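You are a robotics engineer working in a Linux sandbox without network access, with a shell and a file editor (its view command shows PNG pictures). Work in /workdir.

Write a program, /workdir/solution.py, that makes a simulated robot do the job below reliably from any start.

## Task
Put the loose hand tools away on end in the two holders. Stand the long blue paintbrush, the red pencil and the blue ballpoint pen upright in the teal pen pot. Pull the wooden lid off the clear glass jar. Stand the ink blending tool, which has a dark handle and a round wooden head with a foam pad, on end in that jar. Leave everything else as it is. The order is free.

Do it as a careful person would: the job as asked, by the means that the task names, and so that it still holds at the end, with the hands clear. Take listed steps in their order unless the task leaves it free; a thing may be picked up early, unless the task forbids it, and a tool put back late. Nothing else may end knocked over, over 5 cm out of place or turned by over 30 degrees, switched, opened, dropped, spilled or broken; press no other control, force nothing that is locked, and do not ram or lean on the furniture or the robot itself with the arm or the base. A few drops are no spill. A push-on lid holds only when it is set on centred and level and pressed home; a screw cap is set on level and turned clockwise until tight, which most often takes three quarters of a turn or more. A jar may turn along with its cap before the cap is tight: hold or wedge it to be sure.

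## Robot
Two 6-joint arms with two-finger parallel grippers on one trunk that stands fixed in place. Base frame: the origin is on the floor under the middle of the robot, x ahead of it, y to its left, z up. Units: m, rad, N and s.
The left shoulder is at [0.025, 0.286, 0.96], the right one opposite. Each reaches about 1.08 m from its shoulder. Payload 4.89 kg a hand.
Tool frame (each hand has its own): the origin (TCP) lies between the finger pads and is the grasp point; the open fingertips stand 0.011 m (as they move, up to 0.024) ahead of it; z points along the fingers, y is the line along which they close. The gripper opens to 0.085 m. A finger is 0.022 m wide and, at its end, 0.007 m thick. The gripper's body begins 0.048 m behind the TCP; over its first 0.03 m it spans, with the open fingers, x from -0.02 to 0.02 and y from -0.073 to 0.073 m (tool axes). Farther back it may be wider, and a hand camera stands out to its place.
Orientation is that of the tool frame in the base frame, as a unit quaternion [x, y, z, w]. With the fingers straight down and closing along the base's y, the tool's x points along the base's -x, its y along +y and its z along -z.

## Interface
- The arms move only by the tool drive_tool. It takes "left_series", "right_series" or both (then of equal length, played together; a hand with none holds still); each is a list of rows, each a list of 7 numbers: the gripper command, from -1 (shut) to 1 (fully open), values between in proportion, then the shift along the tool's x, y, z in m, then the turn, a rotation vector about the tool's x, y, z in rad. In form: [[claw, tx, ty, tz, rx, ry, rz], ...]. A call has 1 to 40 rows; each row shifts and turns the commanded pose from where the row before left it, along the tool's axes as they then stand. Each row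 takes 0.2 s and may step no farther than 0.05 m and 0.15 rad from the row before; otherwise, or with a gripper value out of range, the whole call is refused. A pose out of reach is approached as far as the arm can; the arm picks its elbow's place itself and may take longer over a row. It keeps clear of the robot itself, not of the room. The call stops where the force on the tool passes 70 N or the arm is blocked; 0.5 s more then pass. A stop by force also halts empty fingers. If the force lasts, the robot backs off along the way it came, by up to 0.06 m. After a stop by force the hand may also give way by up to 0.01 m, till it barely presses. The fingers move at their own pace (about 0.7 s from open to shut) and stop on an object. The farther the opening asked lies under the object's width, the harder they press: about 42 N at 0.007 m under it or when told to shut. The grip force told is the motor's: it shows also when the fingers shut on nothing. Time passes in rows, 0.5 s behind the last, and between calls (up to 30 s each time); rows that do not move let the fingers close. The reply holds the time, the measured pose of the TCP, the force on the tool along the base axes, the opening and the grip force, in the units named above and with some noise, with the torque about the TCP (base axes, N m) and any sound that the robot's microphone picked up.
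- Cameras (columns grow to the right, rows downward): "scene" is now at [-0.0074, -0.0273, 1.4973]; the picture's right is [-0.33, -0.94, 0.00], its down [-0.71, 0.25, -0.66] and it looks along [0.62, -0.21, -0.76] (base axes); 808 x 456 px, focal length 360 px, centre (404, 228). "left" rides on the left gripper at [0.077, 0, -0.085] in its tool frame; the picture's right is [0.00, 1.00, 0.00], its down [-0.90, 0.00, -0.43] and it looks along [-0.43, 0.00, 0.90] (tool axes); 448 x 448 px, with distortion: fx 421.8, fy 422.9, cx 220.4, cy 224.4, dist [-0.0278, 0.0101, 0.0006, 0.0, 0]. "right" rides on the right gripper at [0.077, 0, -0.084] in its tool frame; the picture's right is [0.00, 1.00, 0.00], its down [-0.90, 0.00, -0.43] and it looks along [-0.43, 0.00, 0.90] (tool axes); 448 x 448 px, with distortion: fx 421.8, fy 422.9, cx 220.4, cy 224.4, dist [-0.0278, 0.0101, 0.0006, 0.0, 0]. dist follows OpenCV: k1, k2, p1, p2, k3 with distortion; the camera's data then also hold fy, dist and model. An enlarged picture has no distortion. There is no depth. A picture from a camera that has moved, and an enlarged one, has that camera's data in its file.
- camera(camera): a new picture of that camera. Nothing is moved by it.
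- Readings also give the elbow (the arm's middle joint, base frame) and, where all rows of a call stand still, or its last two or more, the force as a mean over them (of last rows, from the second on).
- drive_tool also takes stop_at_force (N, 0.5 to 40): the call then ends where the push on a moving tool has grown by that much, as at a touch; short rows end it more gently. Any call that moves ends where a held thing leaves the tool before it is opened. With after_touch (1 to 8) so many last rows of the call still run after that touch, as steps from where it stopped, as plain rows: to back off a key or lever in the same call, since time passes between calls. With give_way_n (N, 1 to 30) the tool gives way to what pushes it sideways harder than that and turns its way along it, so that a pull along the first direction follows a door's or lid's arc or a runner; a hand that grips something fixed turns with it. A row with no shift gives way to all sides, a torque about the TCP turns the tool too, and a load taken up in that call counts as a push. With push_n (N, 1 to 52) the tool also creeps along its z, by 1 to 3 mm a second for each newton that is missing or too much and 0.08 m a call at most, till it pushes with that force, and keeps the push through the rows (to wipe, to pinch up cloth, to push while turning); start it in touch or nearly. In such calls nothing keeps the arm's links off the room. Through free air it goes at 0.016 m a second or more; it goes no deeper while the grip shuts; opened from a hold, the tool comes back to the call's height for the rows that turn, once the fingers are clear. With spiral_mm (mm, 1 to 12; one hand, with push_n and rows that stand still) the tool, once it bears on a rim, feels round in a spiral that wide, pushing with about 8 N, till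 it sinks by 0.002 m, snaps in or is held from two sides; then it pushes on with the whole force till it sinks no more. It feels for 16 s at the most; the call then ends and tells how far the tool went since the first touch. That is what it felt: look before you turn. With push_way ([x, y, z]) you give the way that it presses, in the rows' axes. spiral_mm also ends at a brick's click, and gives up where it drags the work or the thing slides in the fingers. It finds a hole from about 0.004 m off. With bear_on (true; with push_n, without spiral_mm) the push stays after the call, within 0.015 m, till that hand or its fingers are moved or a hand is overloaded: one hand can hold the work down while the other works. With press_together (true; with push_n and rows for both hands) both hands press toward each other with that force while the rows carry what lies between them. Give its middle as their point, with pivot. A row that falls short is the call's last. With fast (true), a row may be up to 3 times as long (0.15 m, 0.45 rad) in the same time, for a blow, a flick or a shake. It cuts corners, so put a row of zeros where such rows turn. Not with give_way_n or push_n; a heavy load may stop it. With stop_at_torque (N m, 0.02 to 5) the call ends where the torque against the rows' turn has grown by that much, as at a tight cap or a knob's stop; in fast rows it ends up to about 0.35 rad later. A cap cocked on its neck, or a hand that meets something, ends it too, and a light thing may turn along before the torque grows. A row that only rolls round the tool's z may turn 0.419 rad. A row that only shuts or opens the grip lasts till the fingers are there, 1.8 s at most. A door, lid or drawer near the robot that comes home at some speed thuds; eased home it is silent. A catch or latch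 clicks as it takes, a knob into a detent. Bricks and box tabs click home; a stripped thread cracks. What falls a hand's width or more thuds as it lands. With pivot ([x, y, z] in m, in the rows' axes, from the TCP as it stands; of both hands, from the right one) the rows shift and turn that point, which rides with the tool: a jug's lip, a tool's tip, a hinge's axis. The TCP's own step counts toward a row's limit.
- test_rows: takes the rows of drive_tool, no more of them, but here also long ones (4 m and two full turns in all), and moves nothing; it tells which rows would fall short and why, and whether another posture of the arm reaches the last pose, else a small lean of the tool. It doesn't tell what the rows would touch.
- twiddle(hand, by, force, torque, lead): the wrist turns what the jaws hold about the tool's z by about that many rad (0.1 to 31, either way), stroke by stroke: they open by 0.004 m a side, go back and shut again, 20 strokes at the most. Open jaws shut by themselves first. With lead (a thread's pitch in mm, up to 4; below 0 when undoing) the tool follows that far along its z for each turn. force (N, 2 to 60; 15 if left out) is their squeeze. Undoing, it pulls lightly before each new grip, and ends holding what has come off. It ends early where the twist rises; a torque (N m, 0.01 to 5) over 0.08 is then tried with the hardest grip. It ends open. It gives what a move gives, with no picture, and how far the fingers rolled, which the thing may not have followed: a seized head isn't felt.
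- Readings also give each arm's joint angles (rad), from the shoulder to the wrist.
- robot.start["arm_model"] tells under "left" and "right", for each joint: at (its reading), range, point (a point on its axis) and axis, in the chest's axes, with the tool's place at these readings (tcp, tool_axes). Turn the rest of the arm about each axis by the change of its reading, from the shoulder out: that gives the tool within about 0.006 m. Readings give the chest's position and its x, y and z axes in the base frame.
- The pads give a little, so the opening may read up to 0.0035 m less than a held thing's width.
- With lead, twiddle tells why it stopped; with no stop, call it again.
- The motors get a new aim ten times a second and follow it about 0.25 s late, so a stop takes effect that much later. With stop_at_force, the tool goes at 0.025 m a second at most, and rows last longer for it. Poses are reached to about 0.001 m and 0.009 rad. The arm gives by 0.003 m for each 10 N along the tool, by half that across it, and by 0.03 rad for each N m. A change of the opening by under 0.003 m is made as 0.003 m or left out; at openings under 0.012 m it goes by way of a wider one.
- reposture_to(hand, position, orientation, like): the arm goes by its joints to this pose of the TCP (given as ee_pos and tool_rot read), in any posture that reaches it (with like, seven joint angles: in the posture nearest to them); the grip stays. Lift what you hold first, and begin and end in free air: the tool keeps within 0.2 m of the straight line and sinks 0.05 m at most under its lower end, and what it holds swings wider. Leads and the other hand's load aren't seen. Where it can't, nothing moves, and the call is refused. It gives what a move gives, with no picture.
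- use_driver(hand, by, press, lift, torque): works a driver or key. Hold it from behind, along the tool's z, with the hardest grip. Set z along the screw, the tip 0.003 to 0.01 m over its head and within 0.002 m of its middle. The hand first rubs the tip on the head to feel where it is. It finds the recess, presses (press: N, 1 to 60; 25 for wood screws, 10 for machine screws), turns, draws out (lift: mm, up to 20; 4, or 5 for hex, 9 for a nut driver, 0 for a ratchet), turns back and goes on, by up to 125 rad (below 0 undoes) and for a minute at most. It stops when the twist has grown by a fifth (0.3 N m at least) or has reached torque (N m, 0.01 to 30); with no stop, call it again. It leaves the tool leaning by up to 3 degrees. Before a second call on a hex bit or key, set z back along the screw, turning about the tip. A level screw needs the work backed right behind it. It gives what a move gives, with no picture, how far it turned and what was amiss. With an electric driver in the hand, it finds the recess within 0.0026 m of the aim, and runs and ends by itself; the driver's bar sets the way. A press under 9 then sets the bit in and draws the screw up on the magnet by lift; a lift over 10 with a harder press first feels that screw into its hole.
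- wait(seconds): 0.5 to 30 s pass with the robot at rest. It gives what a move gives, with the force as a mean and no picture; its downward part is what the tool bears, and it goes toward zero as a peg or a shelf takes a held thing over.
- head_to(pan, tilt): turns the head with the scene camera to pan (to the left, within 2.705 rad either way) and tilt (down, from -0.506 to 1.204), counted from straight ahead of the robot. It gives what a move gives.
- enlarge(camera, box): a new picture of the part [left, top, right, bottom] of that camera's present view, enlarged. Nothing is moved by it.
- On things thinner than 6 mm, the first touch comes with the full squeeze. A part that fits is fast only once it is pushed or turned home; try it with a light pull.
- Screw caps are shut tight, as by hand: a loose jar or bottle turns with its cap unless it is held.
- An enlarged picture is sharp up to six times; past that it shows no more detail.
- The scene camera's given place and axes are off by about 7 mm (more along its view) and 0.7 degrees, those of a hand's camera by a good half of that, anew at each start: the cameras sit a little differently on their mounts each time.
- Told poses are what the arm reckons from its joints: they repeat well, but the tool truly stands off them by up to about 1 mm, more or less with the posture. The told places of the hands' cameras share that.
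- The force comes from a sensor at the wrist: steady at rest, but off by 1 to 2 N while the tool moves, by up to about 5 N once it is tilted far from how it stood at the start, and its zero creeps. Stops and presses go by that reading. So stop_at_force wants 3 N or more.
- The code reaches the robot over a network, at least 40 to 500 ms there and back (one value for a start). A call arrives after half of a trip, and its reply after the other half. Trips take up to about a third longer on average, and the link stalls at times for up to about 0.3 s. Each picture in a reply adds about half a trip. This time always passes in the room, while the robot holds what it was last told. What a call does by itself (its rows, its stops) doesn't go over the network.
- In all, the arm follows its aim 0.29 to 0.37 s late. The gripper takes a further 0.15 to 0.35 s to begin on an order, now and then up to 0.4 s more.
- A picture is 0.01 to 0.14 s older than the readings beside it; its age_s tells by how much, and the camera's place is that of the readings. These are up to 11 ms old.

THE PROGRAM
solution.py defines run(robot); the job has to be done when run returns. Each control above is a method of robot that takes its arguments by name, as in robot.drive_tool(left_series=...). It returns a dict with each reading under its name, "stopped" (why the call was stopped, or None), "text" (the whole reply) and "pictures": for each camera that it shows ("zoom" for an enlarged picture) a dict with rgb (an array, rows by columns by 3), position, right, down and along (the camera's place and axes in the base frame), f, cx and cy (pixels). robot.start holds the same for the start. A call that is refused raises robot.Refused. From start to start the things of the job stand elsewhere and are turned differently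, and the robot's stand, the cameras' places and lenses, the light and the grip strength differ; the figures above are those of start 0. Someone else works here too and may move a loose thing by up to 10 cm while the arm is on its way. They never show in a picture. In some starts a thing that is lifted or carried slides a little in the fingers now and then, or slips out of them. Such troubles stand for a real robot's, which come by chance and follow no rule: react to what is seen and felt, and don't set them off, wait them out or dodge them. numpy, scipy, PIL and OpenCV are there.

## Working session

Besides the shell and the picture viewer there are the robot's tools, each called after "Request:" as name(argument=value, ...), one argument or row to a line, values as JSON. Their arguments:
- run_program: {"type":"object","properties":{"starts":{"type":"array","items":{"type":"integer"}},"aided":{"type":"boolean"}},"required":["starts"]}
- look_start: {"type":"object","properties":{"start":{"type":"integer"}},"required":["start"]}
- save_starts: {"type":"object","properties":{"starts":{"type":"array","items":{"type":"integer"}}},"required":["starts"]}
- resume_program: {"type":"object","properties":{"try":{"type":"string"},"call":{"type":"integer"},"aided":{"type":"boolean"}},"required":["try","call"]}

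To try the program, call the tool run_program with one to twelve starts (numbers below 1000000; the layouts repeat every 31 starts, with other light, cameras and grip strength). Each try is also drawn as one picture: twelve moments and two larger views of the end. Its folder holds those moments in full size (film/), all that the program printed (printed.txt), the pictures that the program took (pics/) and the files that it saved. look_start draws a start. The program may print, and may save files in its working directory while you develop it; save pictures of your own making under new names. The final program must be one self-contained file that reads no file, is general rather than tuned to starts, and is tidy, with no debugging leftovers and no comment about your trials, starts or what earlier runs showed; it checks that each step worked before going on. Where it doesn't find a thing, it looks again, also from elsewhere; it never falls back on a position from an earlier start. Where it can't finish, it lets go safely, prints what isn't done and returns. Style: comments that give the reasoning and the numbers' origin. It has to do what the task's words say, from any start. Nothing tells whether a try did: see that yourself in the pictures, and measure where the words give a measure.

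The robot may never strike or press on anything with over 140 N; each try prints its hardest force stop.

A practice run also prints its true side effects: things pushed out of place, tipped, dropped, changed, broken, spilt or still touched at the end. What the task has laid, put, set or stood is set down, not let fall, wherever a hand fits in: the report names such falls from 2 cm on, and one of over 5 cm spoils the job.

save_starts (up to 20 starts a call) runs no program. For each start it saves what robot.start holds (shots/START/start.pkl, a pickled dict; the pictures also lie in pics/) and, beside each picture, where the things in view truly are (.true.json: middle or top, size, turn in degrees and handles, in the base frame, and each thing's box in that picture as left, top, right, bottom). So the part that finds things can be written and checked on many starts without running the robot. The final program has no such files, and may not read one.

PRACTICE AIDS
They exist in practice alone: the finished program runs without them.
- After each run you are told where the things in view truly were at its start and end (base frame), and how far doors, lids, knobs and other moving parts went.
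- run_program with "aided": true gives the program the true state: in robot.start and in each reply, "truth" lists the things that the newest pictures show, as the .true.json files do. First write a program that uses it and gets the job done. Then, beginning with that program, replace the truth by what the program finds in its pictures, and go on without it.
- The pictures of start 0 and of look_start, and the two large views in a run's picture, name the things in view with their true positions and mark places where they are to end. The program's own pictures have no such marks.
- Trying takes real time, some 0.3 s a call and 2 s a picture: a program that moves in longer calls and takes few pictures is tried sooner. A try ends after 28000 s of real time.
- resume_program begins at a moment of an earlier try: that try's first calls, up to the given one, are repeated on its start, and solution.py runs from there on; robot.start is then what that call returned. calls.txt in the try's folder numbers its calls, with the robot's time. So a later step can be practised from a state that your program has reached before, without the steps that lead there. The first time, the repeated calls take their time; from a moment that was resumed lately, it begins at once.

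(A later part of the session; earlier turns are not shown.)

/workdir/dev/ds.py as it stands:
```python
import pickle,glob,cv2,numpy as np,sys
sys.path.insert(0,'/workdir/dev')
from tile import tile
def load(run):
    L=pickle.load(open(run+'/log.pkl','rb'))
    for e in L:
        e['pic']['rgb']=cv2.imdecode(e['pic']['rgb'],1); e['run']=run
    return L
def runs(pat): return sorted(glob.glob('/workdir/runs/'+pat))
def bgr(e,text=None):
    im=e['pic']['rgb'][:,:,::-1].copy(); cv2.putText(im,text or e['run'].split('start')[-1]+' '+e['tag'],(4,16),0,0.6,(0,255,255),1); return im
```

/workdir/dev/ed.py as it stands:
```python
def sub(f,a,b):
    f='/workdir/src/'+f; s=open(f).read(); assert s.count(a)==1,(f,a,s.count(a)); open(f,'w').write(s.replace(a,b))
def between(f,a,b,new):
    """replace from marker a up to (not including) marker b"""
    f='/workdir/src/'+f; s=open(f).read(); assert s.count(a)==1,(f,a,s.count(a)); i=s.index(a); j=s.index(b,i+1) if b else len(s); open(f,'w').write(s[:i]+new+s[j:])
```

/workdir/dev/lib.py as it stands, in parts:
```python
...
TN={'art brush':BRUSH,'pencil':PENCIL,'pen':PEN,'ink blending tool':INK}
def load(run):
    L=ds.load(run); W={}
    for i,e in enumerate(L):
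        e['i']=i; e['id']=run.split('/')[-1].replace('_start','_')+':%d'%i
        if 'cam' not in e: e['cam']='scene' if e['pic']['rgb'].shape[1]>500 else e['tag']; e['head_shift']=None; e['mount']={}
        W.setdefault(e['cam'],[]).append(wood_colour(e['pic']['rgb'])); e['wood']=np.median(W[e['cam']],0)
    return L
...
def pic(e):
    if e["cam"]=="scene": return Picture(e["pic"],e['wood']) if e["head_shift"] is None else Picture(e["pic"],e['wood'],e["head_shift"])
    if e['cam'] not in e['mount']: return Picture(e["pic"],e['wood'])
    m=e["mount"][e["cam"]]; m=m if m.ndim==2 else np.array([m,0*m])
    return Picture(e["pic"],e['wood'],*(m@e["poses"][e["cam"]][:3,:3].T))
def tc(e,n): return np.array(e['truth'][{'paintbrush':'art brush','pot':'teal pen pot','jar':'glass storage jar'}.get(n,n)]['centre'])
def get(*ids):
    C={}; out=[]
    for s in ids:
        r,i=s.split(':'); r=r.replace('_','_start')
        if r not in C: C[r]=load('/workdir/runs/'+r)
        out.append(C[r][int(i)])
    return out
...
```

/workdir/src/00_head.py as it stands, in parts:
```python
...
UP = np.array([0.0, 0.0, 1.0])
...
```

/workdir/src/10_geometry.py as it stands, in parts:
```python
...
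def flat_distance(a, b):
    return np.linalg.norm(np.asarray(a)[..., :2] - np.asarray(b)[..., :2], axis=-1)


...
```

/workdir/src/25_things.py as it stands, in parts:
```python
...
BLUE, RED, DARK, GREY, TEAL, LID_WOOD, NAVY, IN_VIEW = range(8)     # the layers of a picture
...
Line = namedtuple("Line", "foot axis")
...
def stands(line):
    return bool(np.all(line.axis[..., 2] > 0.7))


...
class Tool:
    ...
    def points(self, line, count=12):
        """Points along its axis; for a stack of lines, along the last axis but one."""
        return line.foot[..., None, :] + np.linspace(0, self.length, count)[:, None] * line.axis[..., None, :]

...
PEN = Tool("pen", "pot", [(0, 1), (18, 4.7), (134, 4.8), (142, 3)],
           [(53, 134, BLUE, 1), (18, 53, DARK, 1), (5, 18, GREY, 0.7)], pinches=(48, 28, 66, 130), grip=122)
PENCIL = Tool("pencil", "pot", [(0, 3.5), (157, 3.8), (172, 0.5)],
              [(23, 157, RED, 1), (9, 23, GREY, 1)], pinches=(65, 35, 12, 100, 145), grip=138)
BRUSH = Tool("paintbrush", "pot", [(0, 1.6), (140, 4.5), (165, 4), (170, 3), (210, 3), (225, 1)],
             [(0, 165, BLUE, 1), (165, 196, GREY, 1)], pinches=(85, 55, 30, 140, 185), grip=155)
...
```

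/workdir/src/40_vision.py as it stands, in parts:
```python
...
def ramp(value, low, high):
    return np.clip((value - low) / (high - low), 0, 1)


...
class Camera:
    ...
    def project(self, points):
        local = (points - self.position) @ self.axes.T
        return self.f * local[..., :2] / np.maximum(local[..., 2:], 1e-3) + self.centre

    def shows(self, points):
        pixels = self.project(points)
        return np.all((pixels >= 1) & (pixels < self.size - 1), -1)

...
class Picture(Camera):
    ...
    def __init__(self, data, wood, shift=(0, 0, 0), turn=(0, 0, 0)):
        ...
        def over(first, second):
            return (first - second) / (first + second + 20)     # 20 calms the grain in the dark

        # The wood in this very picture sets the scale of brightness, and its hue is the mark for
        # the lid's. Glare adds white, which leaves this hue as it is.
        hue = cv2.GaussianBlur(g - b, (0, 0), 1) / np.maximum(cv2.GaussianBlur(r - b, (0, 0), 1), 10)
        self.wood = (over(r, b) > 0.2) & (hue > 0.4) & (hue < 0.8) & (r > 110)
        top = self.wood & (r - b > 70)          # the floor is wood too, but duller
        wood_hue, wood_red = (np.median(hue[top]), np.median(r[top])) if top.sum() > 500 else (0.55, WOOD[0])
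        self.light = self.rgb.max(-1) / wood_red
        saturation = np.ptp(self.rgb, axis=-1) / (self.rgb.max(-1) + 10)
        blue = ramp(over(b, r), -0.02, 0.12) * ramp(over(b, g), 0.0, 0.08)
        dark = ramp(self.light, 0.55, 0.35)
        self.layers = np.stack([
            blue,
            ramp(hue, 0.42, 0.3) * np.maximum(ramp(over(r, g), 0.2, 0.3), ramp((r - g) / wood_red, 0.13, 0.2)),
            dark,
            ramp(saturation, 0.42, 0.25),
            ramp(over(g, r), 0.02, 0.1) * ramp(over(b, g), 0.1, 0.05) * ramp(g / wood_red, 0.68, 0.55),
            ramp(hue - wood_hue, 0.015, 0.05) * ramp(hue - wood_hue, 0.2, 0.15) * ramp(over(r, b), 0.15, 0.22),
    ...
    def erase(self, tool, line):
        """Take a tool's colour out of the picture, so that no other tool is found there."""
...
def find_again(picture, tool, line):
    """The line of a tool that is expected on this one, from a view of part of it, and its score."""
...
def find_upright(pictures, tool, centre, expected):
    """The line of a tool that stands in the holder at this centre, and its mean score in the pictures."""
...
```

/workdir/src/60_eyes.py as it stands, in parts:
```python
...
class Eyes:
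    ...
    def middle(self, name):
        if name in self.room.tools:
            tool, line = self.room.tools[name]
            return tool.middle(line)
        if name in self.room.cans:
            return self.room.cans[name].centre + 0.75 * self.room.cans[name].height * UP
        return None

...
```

View /workdir/view/a.png

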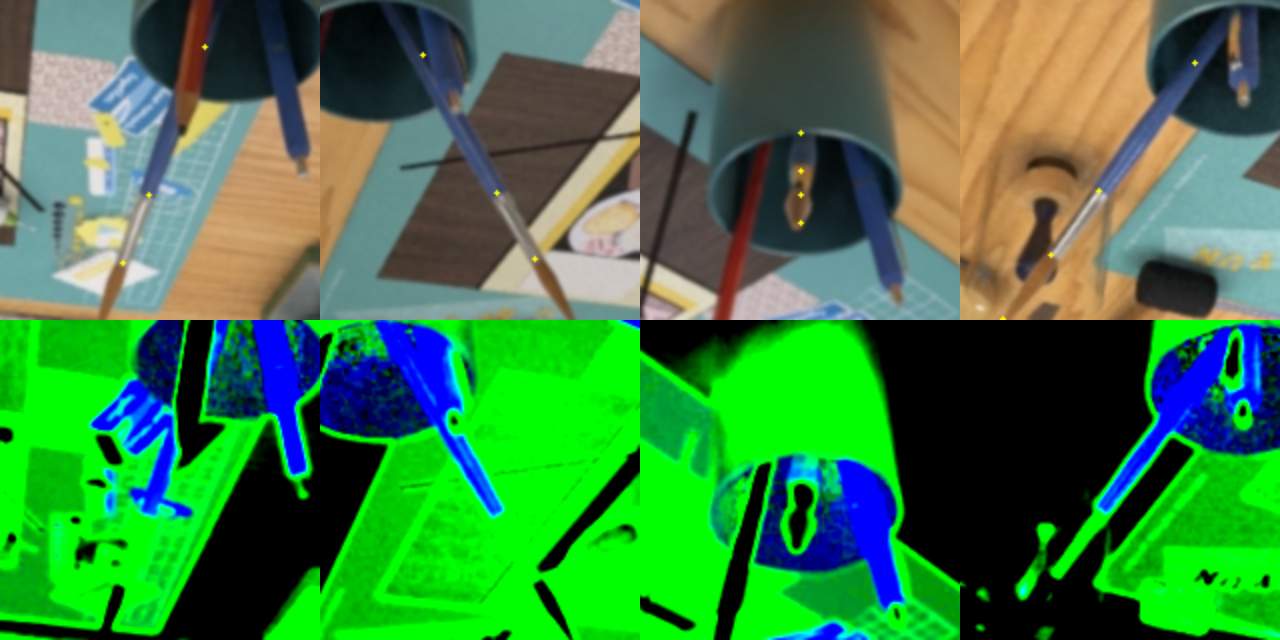

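```bash
cd /workdir; export OMP_NUM_THREADS=1 OPENBLAS_NUM_THREADS=1; cat > dev/e_up.py <<'E'
exec(open('/workdir/dev/lib.py').read())
S=defaultdict(list)
for run in sorted(glob.glob('/workdir/runs/'+sys.argv[1])):
    L=load(run)
    # lying tools at their true lines, in close views
    for e in L:
        if e['tag'] in('inspect','pick') and e['cam'] in e['mount']:
            p=None
            for n,tool in TN.items():
                t=e['truth'].get(n)
                if t and t['centre'][2]<.78 and tool.colour==BLUE and tool.name in e['tools']:
                    l=Line(*e['tools'][tool.name][1]); p=p or pic(e)
                    if p.shows(tool.points(l)).all() and flat_distance(tool.middle(l),t['centre'])<.004: S['lie '+tool.name[:5]].append((find_again(p,tool,l)[1],0))
    i=0
    while i<len(L)-1:
        a,b=L[i],L[i+1]; i+=1
        if a['tag']==b['tag']=='check_holder' and a['tools'].keys()==b['tools'].keys():
            i+=1; ps=[pic(a),pic(b)]; c=a['cans']['pot'][0]
            if np.linalg.norm(ps[0].project(c+.1*UP)-[224,190])>110: continue
            for tool in (BRUSH,PENCIL,PEN):
                if tool.name in a['tools'] and stands(l:=Line(*a['tools'][tool.name][1])):
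                    l,s=find_upright(ps,tool,c,l); S['up '+tool.name[:6]].append((s,1000*np.linalg.norm(tool.middle(l)-tc(b,tool.name))))
                    for p in ps: p.erase(tool,l)
for k,v in sorted(S.items()): v=np.array(v); print(k,len(v),'score',np.percentile(v[:,0],[0,10,50]).round(2),'err',np.percentile(v[:,1],[50,90,100]).round(1))
E
python dev/e_up.py '019*'; python - <<'E'
exec(open('dev/ed.py').read())
sub('40_vision.py','''        blue = ramp(over(b, r), -0.02, 0.12) * ramp(over(b, g), 0.0, 0.08)''','''        teal = 0.4 * np.maximum(g - r, 0)       # the shade in the pot is bluish too, but greener
        blue = ramp(over(b, r), -0.02, 0.12) * ramp(over(b, g + teal), 0.0, 0.07)''')
E
python dev/e_up.py '019*'
```

```text
lie ink b 7 score [0.84 0.89 0.94] err [0. 0. 0.]
lie paint 6 score [0.94 0.94 0.95] err [0. 0. 0.]
lie pen 17 score [0.81 0.88 0.95] err [0. 0. 0.]
up paintb 19 score [0.38 0.4  0.6 ] err [2.2 5.7 9.5]
up pen 35 score [0.28 0.51 0.75] err [ 4.7 11.3 25.9]
up pencil 27 score [0.69 0.93 0.95] err [1.7 3.  3.4]
lie ink b 7 score [0.84 0.9  0.94] err [0. 0. 0.]
lie paint 6 score [0.94 0.94 0.95] err [0. 0. 0.]
lie pen 17 score [0.81 0.88 0.95] err [0. 0. 0.]
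up paintb 19 score [0.43 0.45 0.69] err [2.3 4.5 6.9]
up pen 35 score [0.37 0.75 0.89] err [ 4.2  6.6 10.7]
up pencil 27 score [0.69 0.93 0.95] err [1.7 3.  3.4]
```

```bash
cd /workdir; wc -l src/*; cat dev/build.sh
```

```text
    20 src/00_head.py
   106 src/10_geometry.py
   130 src/20_arm.py
   105 src/25_things.py
   303 src/30_motion.py
   402 src/40_vision.py
   375 src/50_plan.py
   302 src/60_eyes.py
   356 src/70_job.py
  2099 total
#!/bin/bash
# build.sh [dev]: solution.py from src (with the logging wrapper if "dev")
cd /workdir; cat src/*.py > solution.py; [ "$1" = dev ] && cat dev/wrap.py >> solution.py; python -c "exec(open('solution.py').read())" && wc -l solution.py
```

```bash
cd /workdir; cat src/50_plan.py
```

```text
# ---------------------------------------------------------------------------------------------
# Plans. Each lists the ways to do a step, drops those out of reach or too tight, and takes the
# cheapest. A cost of 1 is about one joint at its limit, or a bare touch with something.
# ---------------------------------------------------------------------------------------------

EMPTY = np.zeros((0, 4))
HOVER = 0.045           # the hand takes its last look from this height over a tool
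TILTS = (0.0, -0.3, 0.3, -0.6, 0.6)     # of a hand that picks a tool up; more would bring its body to the table
LIFT = 0.018            # the jar is carried just clear of the lying rods, which are 0.01 m thick
SIDE_RUN = 0.09         # the side hand starts this far back, with its fingertips clear of the jar
PULL = 0.035            # the lid's plug is 0.01 m long
FOOT_OUT = 0.014
RIM_GAP = 0.0015
TAKE_RUN = 0.075        # a hand that takes a tool over starts this far back, clear of its top

# The heights of the fingertips when a hand takes a can from above. On the closed jar they stay
# 0.003 m above the glass.
TIP_HEIGHT = {"lid": HEIGHT["closed jar"] - LID_RIM + 0.003, "jar": HEIGHT["jar"] - 0.022}

# A grip on a lying tool, `along` from its foot and tilted toward that.
Pinch = namedtuple("Pinch", "hand along tilt flip")
Taking = namedtuple("Taking", "hand hold roll")
Handover = namedtuple("Handover", "pinch offer taking")
Insertion = namedtuple("Insertion", "cost above down leaned away choice")
Opening = namedtuple("Opening", "top_hand grip way side")


def working_opening(tool, along):
    """The opening with which the fingers go round a tool: 0.012 m to spare on either side."""
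    return 2 * tool.radius(along) + 0.024


def release_opening(tool):
    """In the jar there is room for only 0.004 m a side."""
    return 2 * tool.radius(tool.grip) + (0.008 if tool.holder == "jar" else 0.022)


def pick_pose(tool, line, pinch):
    """The hand on a lying tool, with the pads' lowest corner 0.001 m over the table."""
    point = tool.point(line, pinch.along)
    pose = reaching(point, azimuth_of(-line.axis), pinch.tilt, pinch.flip)
    # A tilted pad meets the tool as far from its lower edge as from its end.
    inset = (point[2] - TABLE - 0.001) / (np.cos(pinch.tilt) + abs(np.sin(pinch.tilt)))
    pose = shifted(pose, (PAD_HALF_WIDTH - inset) * np.sign(pinch.tilt) * pinch.flip * pose[:3, 0])
    return backed(pose, tip_ahead(2 * tool.radius(pinch.along)) - inset)


def deep_hold(tool, slant):
    """The line of a tool, in the hand's frame, that crosses the middle of the pads at this angle."""
    axis = -np.array([np.sin(slant), 0, np.cos(slant)])
    return Line((tip_ahead(2 * tool.radius(tool.grip)) - tool.depth) * UP - tool.grip * axis, axis)


def holding(line, held, roll):
    """The hand that has a tool on this line, given its line in the hand's frame.

    `roll` turns the hand about the tool; at 0 the fingers close along a level line.
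    """
    level, roll = unit(np.cross(UP + [1e-6, 0, 0], line.axis)), np.asarray(roll)[..., None]
    across = np.cos(roll) * level + np.sin(roll) * np.cross(line.axis, level)
    closing = np.cross(held.axis, np.cross([0, 1, 0], held.axis))
    return make_pose(line.foot, across, line.axis) @ np.linalg.inv(make_pose(held.foot, closing, held.axis))


def can_pose(centre, what, azimuth, tilt, flip):
    return backed(reaching(centre + TIP_HEIGHT[what] * UP, azimuth, tilt, flip), tip_ahead(2 * CAN_RADIUS))


class Planner:
    """Chooses hands, grips and places."""

    def __init__(self, rig):
        self.rig, self.room = rig, rig.room
        self.whim = 0.0         # chance in the costs, so that a step that failed is tried another way

    def rate(self, hand, stages, least=0.008, **how):
        """The cost of moves, each given by the same stages; infinite where one is not possible."""
        q, gap = self.rig.assess(hand, np.stack(np.broadcast_arrays(*stages), -3), **how)
        gap = gap.min(-1)
        cost = self.rig.arms[hand].strain(q).max(-1) + np.clip(1 - gap / 0.03, 0, 1) ** 2
        cost = cost + self.whim * self.rig.random.random(gap.shape)
        unwound = np.ptp(q[..., 5], axis=-1) < np.pi    # the last joint cannot pass its limit
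        return np.where((gap >= least) & unwound, cost, np.inf)

    def effort(self, hand, poses, near=None):
        """A small cost for turning the joints far from where they are, or from another pose."""
        arm = self.rig.arms[hand]
        start = self.rig.joints(hand) if near is None else arm.inverse(near)[0]
        return 0.1 * np.abs(arm.inverse(poses)[0] - start).max(-1)

    def viewpoint(self, hand, points, distances, slants, ignore=(), extra=None):
        """The cost and the pose for the hand's camera to look at these points.

        `slants` are the angles of the line of sight from straight down. `extra` adds a cost for
        the lines of sight.
        """
        azimuth, slant, distance, flip = combinations(circle(24), slants, distances, (1, -1))
        sight = np.sin(slant)[:, None] * heading(azimuth) - np.cos(slant)[:, None] * UP
        eye = (points.min(0) + points.max(0)) / 2 - distance[:, None] * sight
        poses = reaching(eye, azimuth, slant + flip * SQUINT, flip)
        poses = shifted(poses, -poses[:, :3, :3] @ CAMERA_PLACE)
        cost = self.rate(hand, [poses], 0.025, opening=FULL_OPENING) + self.effort(hand, poses) + 0.5 * slant
        usable = np.flatnonzero(np.isfinite(cost))
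        if not len(usable):
            return np.inf, None
        share = np.linspace(0.03, 0.9, 24)[:, None, None]
        rays = points + share * (eye[usable, None, None] - points)
        centres, radii = self.rig.body(OTHER[hand], loaded=False)
        blocked = self.room.things_gap(rays, ignore) < 0.005
        blocked |= np.any(np.linalg.norm(rays[..., None, :] - centres, axis=-1) < radii + 0.005, -1)
        cost = cost[usable] + 6 * blocked.any(1).mean(-1) + distance[usable]
        if extra:
            cost += extra(sight[usable])
        return cost.min(), poses[usable[np.argmin(cost)]]

    def leanings(self, tool):
        """For 12 directions of leaning a rod in the pot: the best place for its foot, the turn and a cost.

        A rod that leans from the middle of the smooth floor slides to the far wall, to a lean of 34
        degrees. One that stands at the wall can roll round the rim. So the foot goes 0.014 m toward
        the rim that it is leaned on, which leaves 10 degrees, and the rods go to different sides.
        """
        pot, inside = self.room.cans["pot"], self.room.inside("pot")
        out, rim = FOOT_OUT + np.array([0, -0.005, 0.005, -0.012]), pot.height - FLOOR
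        toward = heading(circle(12))[:, None]
        foot = pot.centre + FLOOR * UP + out[:, None] * toward
        lean = np.arctan((BORE - tool.radius(rim) - RIM_GAP - out) / rim)
        cost = 50 * np.abs(out - out[0])
        for _, line in map(self.room.tools.get, inside):
            cost = cost + np.maximum(toward @ unit(line.axis * [1, 1, 0]) + 0.5, 0)
        others = [name for name in [*self.room.cans, *self.room.tools] if name not in inside]
        for angle in (0 * lean[:, None], lean[:, None] / 2, lean[:, None]):
            points = tool.points(Line(foot, np.cos(angle) * UP + np.sin(angle) * toward), 40)
            gap = self.room.things_gap(points, others) - tool.radius(np.linspace(0, tool.length, 40))
            cost = cost + 0.5 * np.clip(1 - gap.min(-1) / 0.008, 0, 2) ** 2
        best = np.arange(12), np.argmin(cost, 1)
        return foot[best], (lean[:, None] * np.cross(UP, toward))[best], cost[best]

    def insertion(self, hand, tool, held, near=None, choice=None):
        """The cheapest way to stand a held tool in its holder. An earlier choice stays while it is good."""
        holder = self.room.cans[tool.holder]
        if tool.holder == "jar":
            # The fingers reach into the jar too. It is they that have to be in its middle.
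            roll, offset = combinations(circle(24), (0, 0.003, 0.006))
            toward = unit(holding(Line(holder.centre, UP), held, roll)[:, :3, 2] * [1, 1, 0])
            foot, lean, cost = holder.centre + FLOOR * UP + offset[:, None] * toward, 0 * toward, offset
        else:
            roll, index = combinations(circle(24), np.arange(12))
            foot, lean, cost = (values[index] for values in self.leanings(tool))
        down = holding(Line(foot, UP), held, roll)
        leaned = turned(down, lean, foot)
        inside = map(self.room.tools.get, self.room.inside(tool.holder))
        tops = [other.point(line, other.length)[2] for other, line in inside]
        above = shifted(down, (max([TABLE + holder.height] + tops) + 0.025 - TABLE) * UP)
        away = shifted(down, TAKE_RUN * UP) if tool.holder == "jar" else backed(leaned, TAKE_RUN)
        cost = cost + self.rate(hand, [above, down, leaned, away], 0.001, load=EMPTY,
                                opening=release_opening(tool), ignore=[tool.name], other=False)
        if near is not None:
            cost = cost + self.effort(hand, above, near)
        best = choice if choice is not None and cost[choice] < cost.min() + 0.6 + self.whim else np.argmin(cost)
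        return Insertion(cost[best], above[best], down[best], leaned[best], away[best], best)

    def free_lines(self, tool, heights, rises):
        """Lines over the bare strip, with the foot at these heights and rising at these angles."""
        spots = self.room.spots(0.05)
        index, yaw, height, rise = combinations(np.arange(len(spots)), circle(12), heights, rises)
        axis = np.cos(rise)[:, None] * heading(yaw) + np.sin(rise)[:, None] * UP
        foot = spots[index] - tool.length / 2 * axis * [1, 1, 0] + (tool.girth + height)[:, None] * UP
        points = tool.points(Line(foot, axis), 6)
        free = np.all(self.room.things_gap(points, [tool.name]) > tool.girth + 0.02, -1)
        free &= np.all((points[..., 0] > self.room.edge + 0.04) & (points[..., 0] < self.room.back), -1)
        return part_of(Line(foot, axis), free)

    def rate_round(self, hand, tool, along, stages, **how):
        """The cost of moves with the open fingers round a tool, wherever the other arm is."""
        return self.rate(hand, stages, opening=working_opening(tool, along), load=EMPTY, ignore=[tool.name],
                         other=False, **how)

    def pinches(self, tool, line):
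        """The ways to pick a lying tool up, each with its cost, the cheapest first."""
        options = []
        for pinch in itertools.starmap(Pinch, itertools.product(HANDS, tool.pinches, TILTS, (1, -1))):
            pose = pick_pose(tool, line, pinch)
            cost = self.rate_round(pinch.hand, tool, pinch.along, [shifted(pose, HOVER * UP), pose], low=True)
            if np.isfinite(cost):
                options.append((cost + abs(pinch.tilt) + 15 * abs(pinch.along - tool.pinches[0]), pinch))
        return sorted(options)

    def takings(self, hand, tool, lines, rolls):
        """The ways to take a tool deep from these lines and on to its holder, each with its poses and costs."""
        options = []
        for hold in (deep_hold(tool, slant) for slant in tool.slants):
            onward = self.insertion(hand, tool, hold).cost
            for roll in rolls if np.isfinite(onward) else ():
                poses = holding(lines, hold, roll)
                cost = self.rate_round(hand, tool, tool.grip, [backed(poses, TAKE_RUN), poses])
                options.append((Taking(hand, hold, roll), poses, onward + cost))
        return options

    def way_out(self, tool, line):
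        """The shift that draws a standing tool clear: along its axis, and over the rim if it is in its holder."""
        rise = 0.025 + HEIGHT[tool.holder] * (tool.name in self.room.inside(tool.holder))
        return rise * line.axis / line.axis[2] + 0.005 * UP

    def taking(self, tool, line):
        """How to take a standing tool, or None."""
        options = []
        for hand in HANDS:
            for taking, pose, cost in self.takings(hand, tool, line, circle(12)):
                stages = [pose, shifted(pose, self.way_out(tool, line))]
                options.append((cost + self.rate_round(hand, tool, tool.grip, stages), taking))
        cost, taking = min(options, key=lambda option: option[0], default=(np.inf, None))
        return taking if np.isfinite(cost) else None

    def offers(self, tool, line, pinch, lines):
        """The poses in which a hand offers a tool on these lines, and the costs; a slip would drop it from there."""
        pick, middles = pick_pose(tool, line, pinch), tool.middle(lines)
        poses = holding(lines, line_to_local(pick, line), np.pi * (pinch.flip < 0))
        way = 1.5 * flat_distance(middles, tool.middle(line)) + 2.5 * self.effort(pinch.hand, poses, pick)
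        return poses, (self.rate_round(pinch.hand, tool, pinch.along, [backed(poses, HOVER), poses])
                       + way + 4 * (middles[:, 2] - TABLE))

    def handover(self, tool, line):
        """How one hand picks a lying tool up and the other takes it from there, or None.

        The table leaves the fingertips only 0.003 m of a rod to pinch, too little for a safe
        carry. So that grip is used for a short, low way, and the other hand's deep one for the rest.
        """
        lines = self.free_lines(tool, (0.035, 0.09), (0.0, 0.4, 0.8))
        pinches = [(cost, pinch) for cost, pinch in self.pinches(tool, line) if tool.grip - pinch.along > 0.05]
        best = np.inf, None
        for giver in HANDS:
            own = [(cost, pinch) for cost, pinch in pinches if pinch.hand == giver][:8]
            options = self.takings(OTHER[giver], tool, lines, circle(4)) if own else []
            if not options:
                continue
            takings, takes, take_costs = zip(*options)
            offers, offer_costs = zip(*(self.offers(tool, line, pinch, lines) for _, pinch in own))
            offers, takes = np.array(offers), np.array(takes)
            costs = (np.array([[cost] for cost, _ in own]) + offer_costs)[:, None] + take_costs
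            # Last, the two arms have to keep clear of each other.
            order = np.argsort(costs, axis=None)[:min(np.isfinite(costs).sum(), 6000)]
            for start in range(0, len(order), 300):
                giving, taking, index = np.unravel_index(order[start:start + 300], costs.shape)
                total = costs[giving, taking, index]
                if total[0] >= best[0]:
                    break
                offer, take = offers[giving, index], takes[taking, index]
                gap = self.between_arms(giver, [offer, backed(offer, HOVER)], [take, backed(take, TAKE_RUN)],
                                        working_opening(tool, tool.pinches[0]))
                total = np.where(gap > 0.008, total + np.clip(1 - gap / 0.03, 0, 1) ** 2, np.inf)
                pick = np.argmin(total)
                if total[pick] < best[0]:
                    best = total[pick], Handover(own[giving[pick]][1], offer[pick], takings[taking[pick]])
        return best[1]

    def laying(self, hand, tool, held):
        """A pose in which the hand has its tool on a free part of the table, as flat as can be, or None."""
        lines = self.free_lines(tool, (0.0,), (0.0, 0.25, 0.6, 1.0, np.pi / 2))
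        rise = lines.axis[:, 2] * ((lines.axis[:, 2] < 0.99) | (tool is not INK))       # it stands by itself
        crowding = np.clip(1 - self.room.free_radius(tool.points(lines, 6)).min(-1) / 0.08, 0, 1)
        poses = np.concatenate([holding(lines, held, roll) for roll in (0, np.pi)])
        cost = (np.tile(4 * rise + 2 * crowding, 2) + 2.5 * self.effort(hand, poses)
                + self.rate(hand, [shifted(poses, HOVER * UP), poses], low=True))
        return poses[np.argmin(cost)] if np.isfinite(cost).any() else None

    def top_grips(self, hand, centre, what):
        """Poses that take the jar or its lid from above, and their costs, the cheapest first."""
        azimuth, tilt, flip = combinations(circle(18), (0.0, 0.25, 0.5), (1, -1))
        poses = can_pose(centre, what, azimuth, tilt, flip)
        cost = self.rate_top(hand, poses) + tilt + np.where((tilt == 0) & (flip == -1), np.inf, 0)
        order = [index for index in np.argsort(cost) if np.isfinite(cost[index])]
        return poses[order], cost[order]

    def rate_top(self, hand, poses):
        return self.rate(hand, [backed(poses, 0.085), shifted(poses, PULL * UP), poses],
                         opening=FULL_OPENING, load=EMPTY, ignore=["jar"], other=False)

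    def jar_way(self, hand, grip, start, goal):
        """The corners of a low way for the jar, which keeps its turn, or None."""
        if flat_distance(start, goal) < 0.001:
            return [start]
        vias = np.vstack([(start + goal) / 2, self.room.spots(0.025)])
        share = np.linspace(0, 1, 20)[:, None]
        ways = np.concatenate([start + share * (vias[:, None] - start), vias[:, None] + share * (goal - vias[:, None])], 1)
        rods = [name for name, (tool, line) in self.room.tools.items() if tool.points(line)[:, 2].max() < TABLE + 0.008]
        room = self.room.free_radius(ways, ["jar"] + rods) - CAN_RADIUS
        need = np.minimum(0.015, np.minimum(room[:, :1], room[:, -1:]) - 0.002)
        over_rods = np.mean(self.room.free_radius(ways, ["jar"]) - CAN_RADIUS < need, 1)
        cost = flat_distance(vias, start) + flat_distance(vias, goal) + over_rods - np.minimum(room, 0.04).mean(1)
        usable = np.flatnonzero(np.all(room >= need, 1))
        for index in usable[np.argsort(cost[usable])][:12]:
            poses = shifted(grip, ways[index] - start + LIFT * UP)
            if np.isfinite(self.rate(hand, list(poses), opening=FULL_OPENING, load=EMPTY, ignore=["jar"], other=False)):
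                return [start, vias[index], goal]
        return None

    def opening(self):
        """How to open the jar: one hand takes the lid from above, the other the glass from the side.

        If both cannot get at it where it stands, the upper hand first carries it between them.
        """
        home = self.room.cans["jar"].centre
        spots = self.room.spots(0.025)
        room = self.room.free_radius(spots, ["jar"]) - CAN_RADIUS
        spots, room = np.vstack([home, spots[room > 0.015]]), np.append(1, room[room > 0.015])
        carrying = np.where(np.arange(len(spots)), 0.6, 0) + flat_distance(spots, home) + np.clip(1 - room / 0.04, 0, 1) / 2
        index, azimuth, tilt = combinations(np.arange(len(spots)), circle(24), (1.31, 1.2))
        sides = backed(reaching(spots[index] + 0.047 * UP, azimuth, tilt), 0.005)
        best = np.inf, None
        for top_hand in HANDS:
            side_hand = OTHER[top_hand]
            grips, grip_cost = self.top_grips(top_hand, home, "lid")
            if not len(grips):
                continue
            costs = carrying[index] + self.rate(side_hand, [backed(sides, SIDE_RUN), sides],
                                                opening=FULL_OPENING, ignore=["jar"], other=False)
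            for choice in np.argsort(costs)[:150]:
                if costs[choice] + grip_cost[0] >= best[0]:
                    break
                spot, side = spots[index[choice]], sides[choice]
                tops = shifted(grips, spot - home)
                gap = self.between_arms(top_hand, [tops, shifted(tops, PULL * UP)], [side, backed(side, SIDE_RUN)])
                total = costs[choice] + grip_cost + self.rate_top(top_hand, tops) + np.clip(1 - gap / 0.03, 0, 1) ** 2
                total[gap < 0.004] = np.inf
                pick = np.argmin(total)
                way = self.jar_way(top_hand, grips[pick], home, spot) if total[pick] < best[0] else None
                if way:
                    best = total[pick], Opening(top_hand, grips[pick], way, side)
        return best[1]

    def between_arms(self, hand, stages, other_stages, opening=FULL_OPENING):
        """The least gap between the arms, each in any of its stages, for stacks of such moves."""
        def body(name, poses):
            arm = self.rig.arms[name]
            centres, radii = arm.spheres(arm.inverse(np.stack(poses, -3))[0], gripper_spheres(opening))
            return centres.reshape(*centres.shape[:-3], -1, 3), np.tile(radii, len(poses))

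        return spheres_gap(*body(hand, stages), *body(OTHER[hand], other_stages))

    def lid_rest(self, hand, grip, start, keep_free):
        """A pose for laying the lid on the table, well away from all else, or None.

        `grip` is the hand's pose when the lid is on the jar at `start`.
        """
        spots = self.room.spots(0.03)
        room = np.minimum(self.room.free_radius(spots), self.room.things_gap(spots + 0.005 * UP) - 0.01)
        apart = self.room.things_gap(spots + 0.005 * UP)
        for a, b in zip(keep_free, keep_free[1:]):
            lane = segment_distance(spots, a, b) - CAN_RADIUS
            room, apart = np.minimum(room, lane), np.minimum(apart, lane)
        usable = np.flatnonzero(room > CAN_RADIUS + 0.012)
        index, turn = combinations(usable, (0, -0.7, 0.7, -1.4, 1.4))
        drop = HEIGHT["closed jar"] - HEIGHT["lid"]
        poses = shifted(turned(grip, turn[:, None] * UP, start), spots[index] - start - drop * UP)
        cost = (self.rate(hand, [shifted(poses, 0.06 * UP), poses], low=True, opening=FULL_OPENING, load=EMPTY)
                + 3 * np.clip(1 - apart[index] / 0.14, 0, 1) ** 2 + 2.5 * flat_distance(spots[index], start)
                + 0.1 * np.abs(turn))
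        return poses[np.argmin(cost)] if np.isfinite(cost).any() else None

    def jar_move(self, start, goal):
        """The hand, its grip and the way for carrying the jar, or None."""
        options = []
        for hand in HANDS:
            grips, cost = self.top_grips(hand, start, "jar" if self.room.jar_is_open() else "lid")
            if len(grips):
                cost = cost + self.rate_top(hand, shifted(grips, goal - start)) + self.effort(hand, grips)
                options += [(cost[index], hand, grips[index]) for index in np.flatnonzero(np.isfinite(cost))]
        for _, hand, grip in sorted(options, key=lambda option: option[0])[:20]:
            way = self.jar_way(hand, grip, start, goal)
            if way:
                return hand, grip, way
        return None
```

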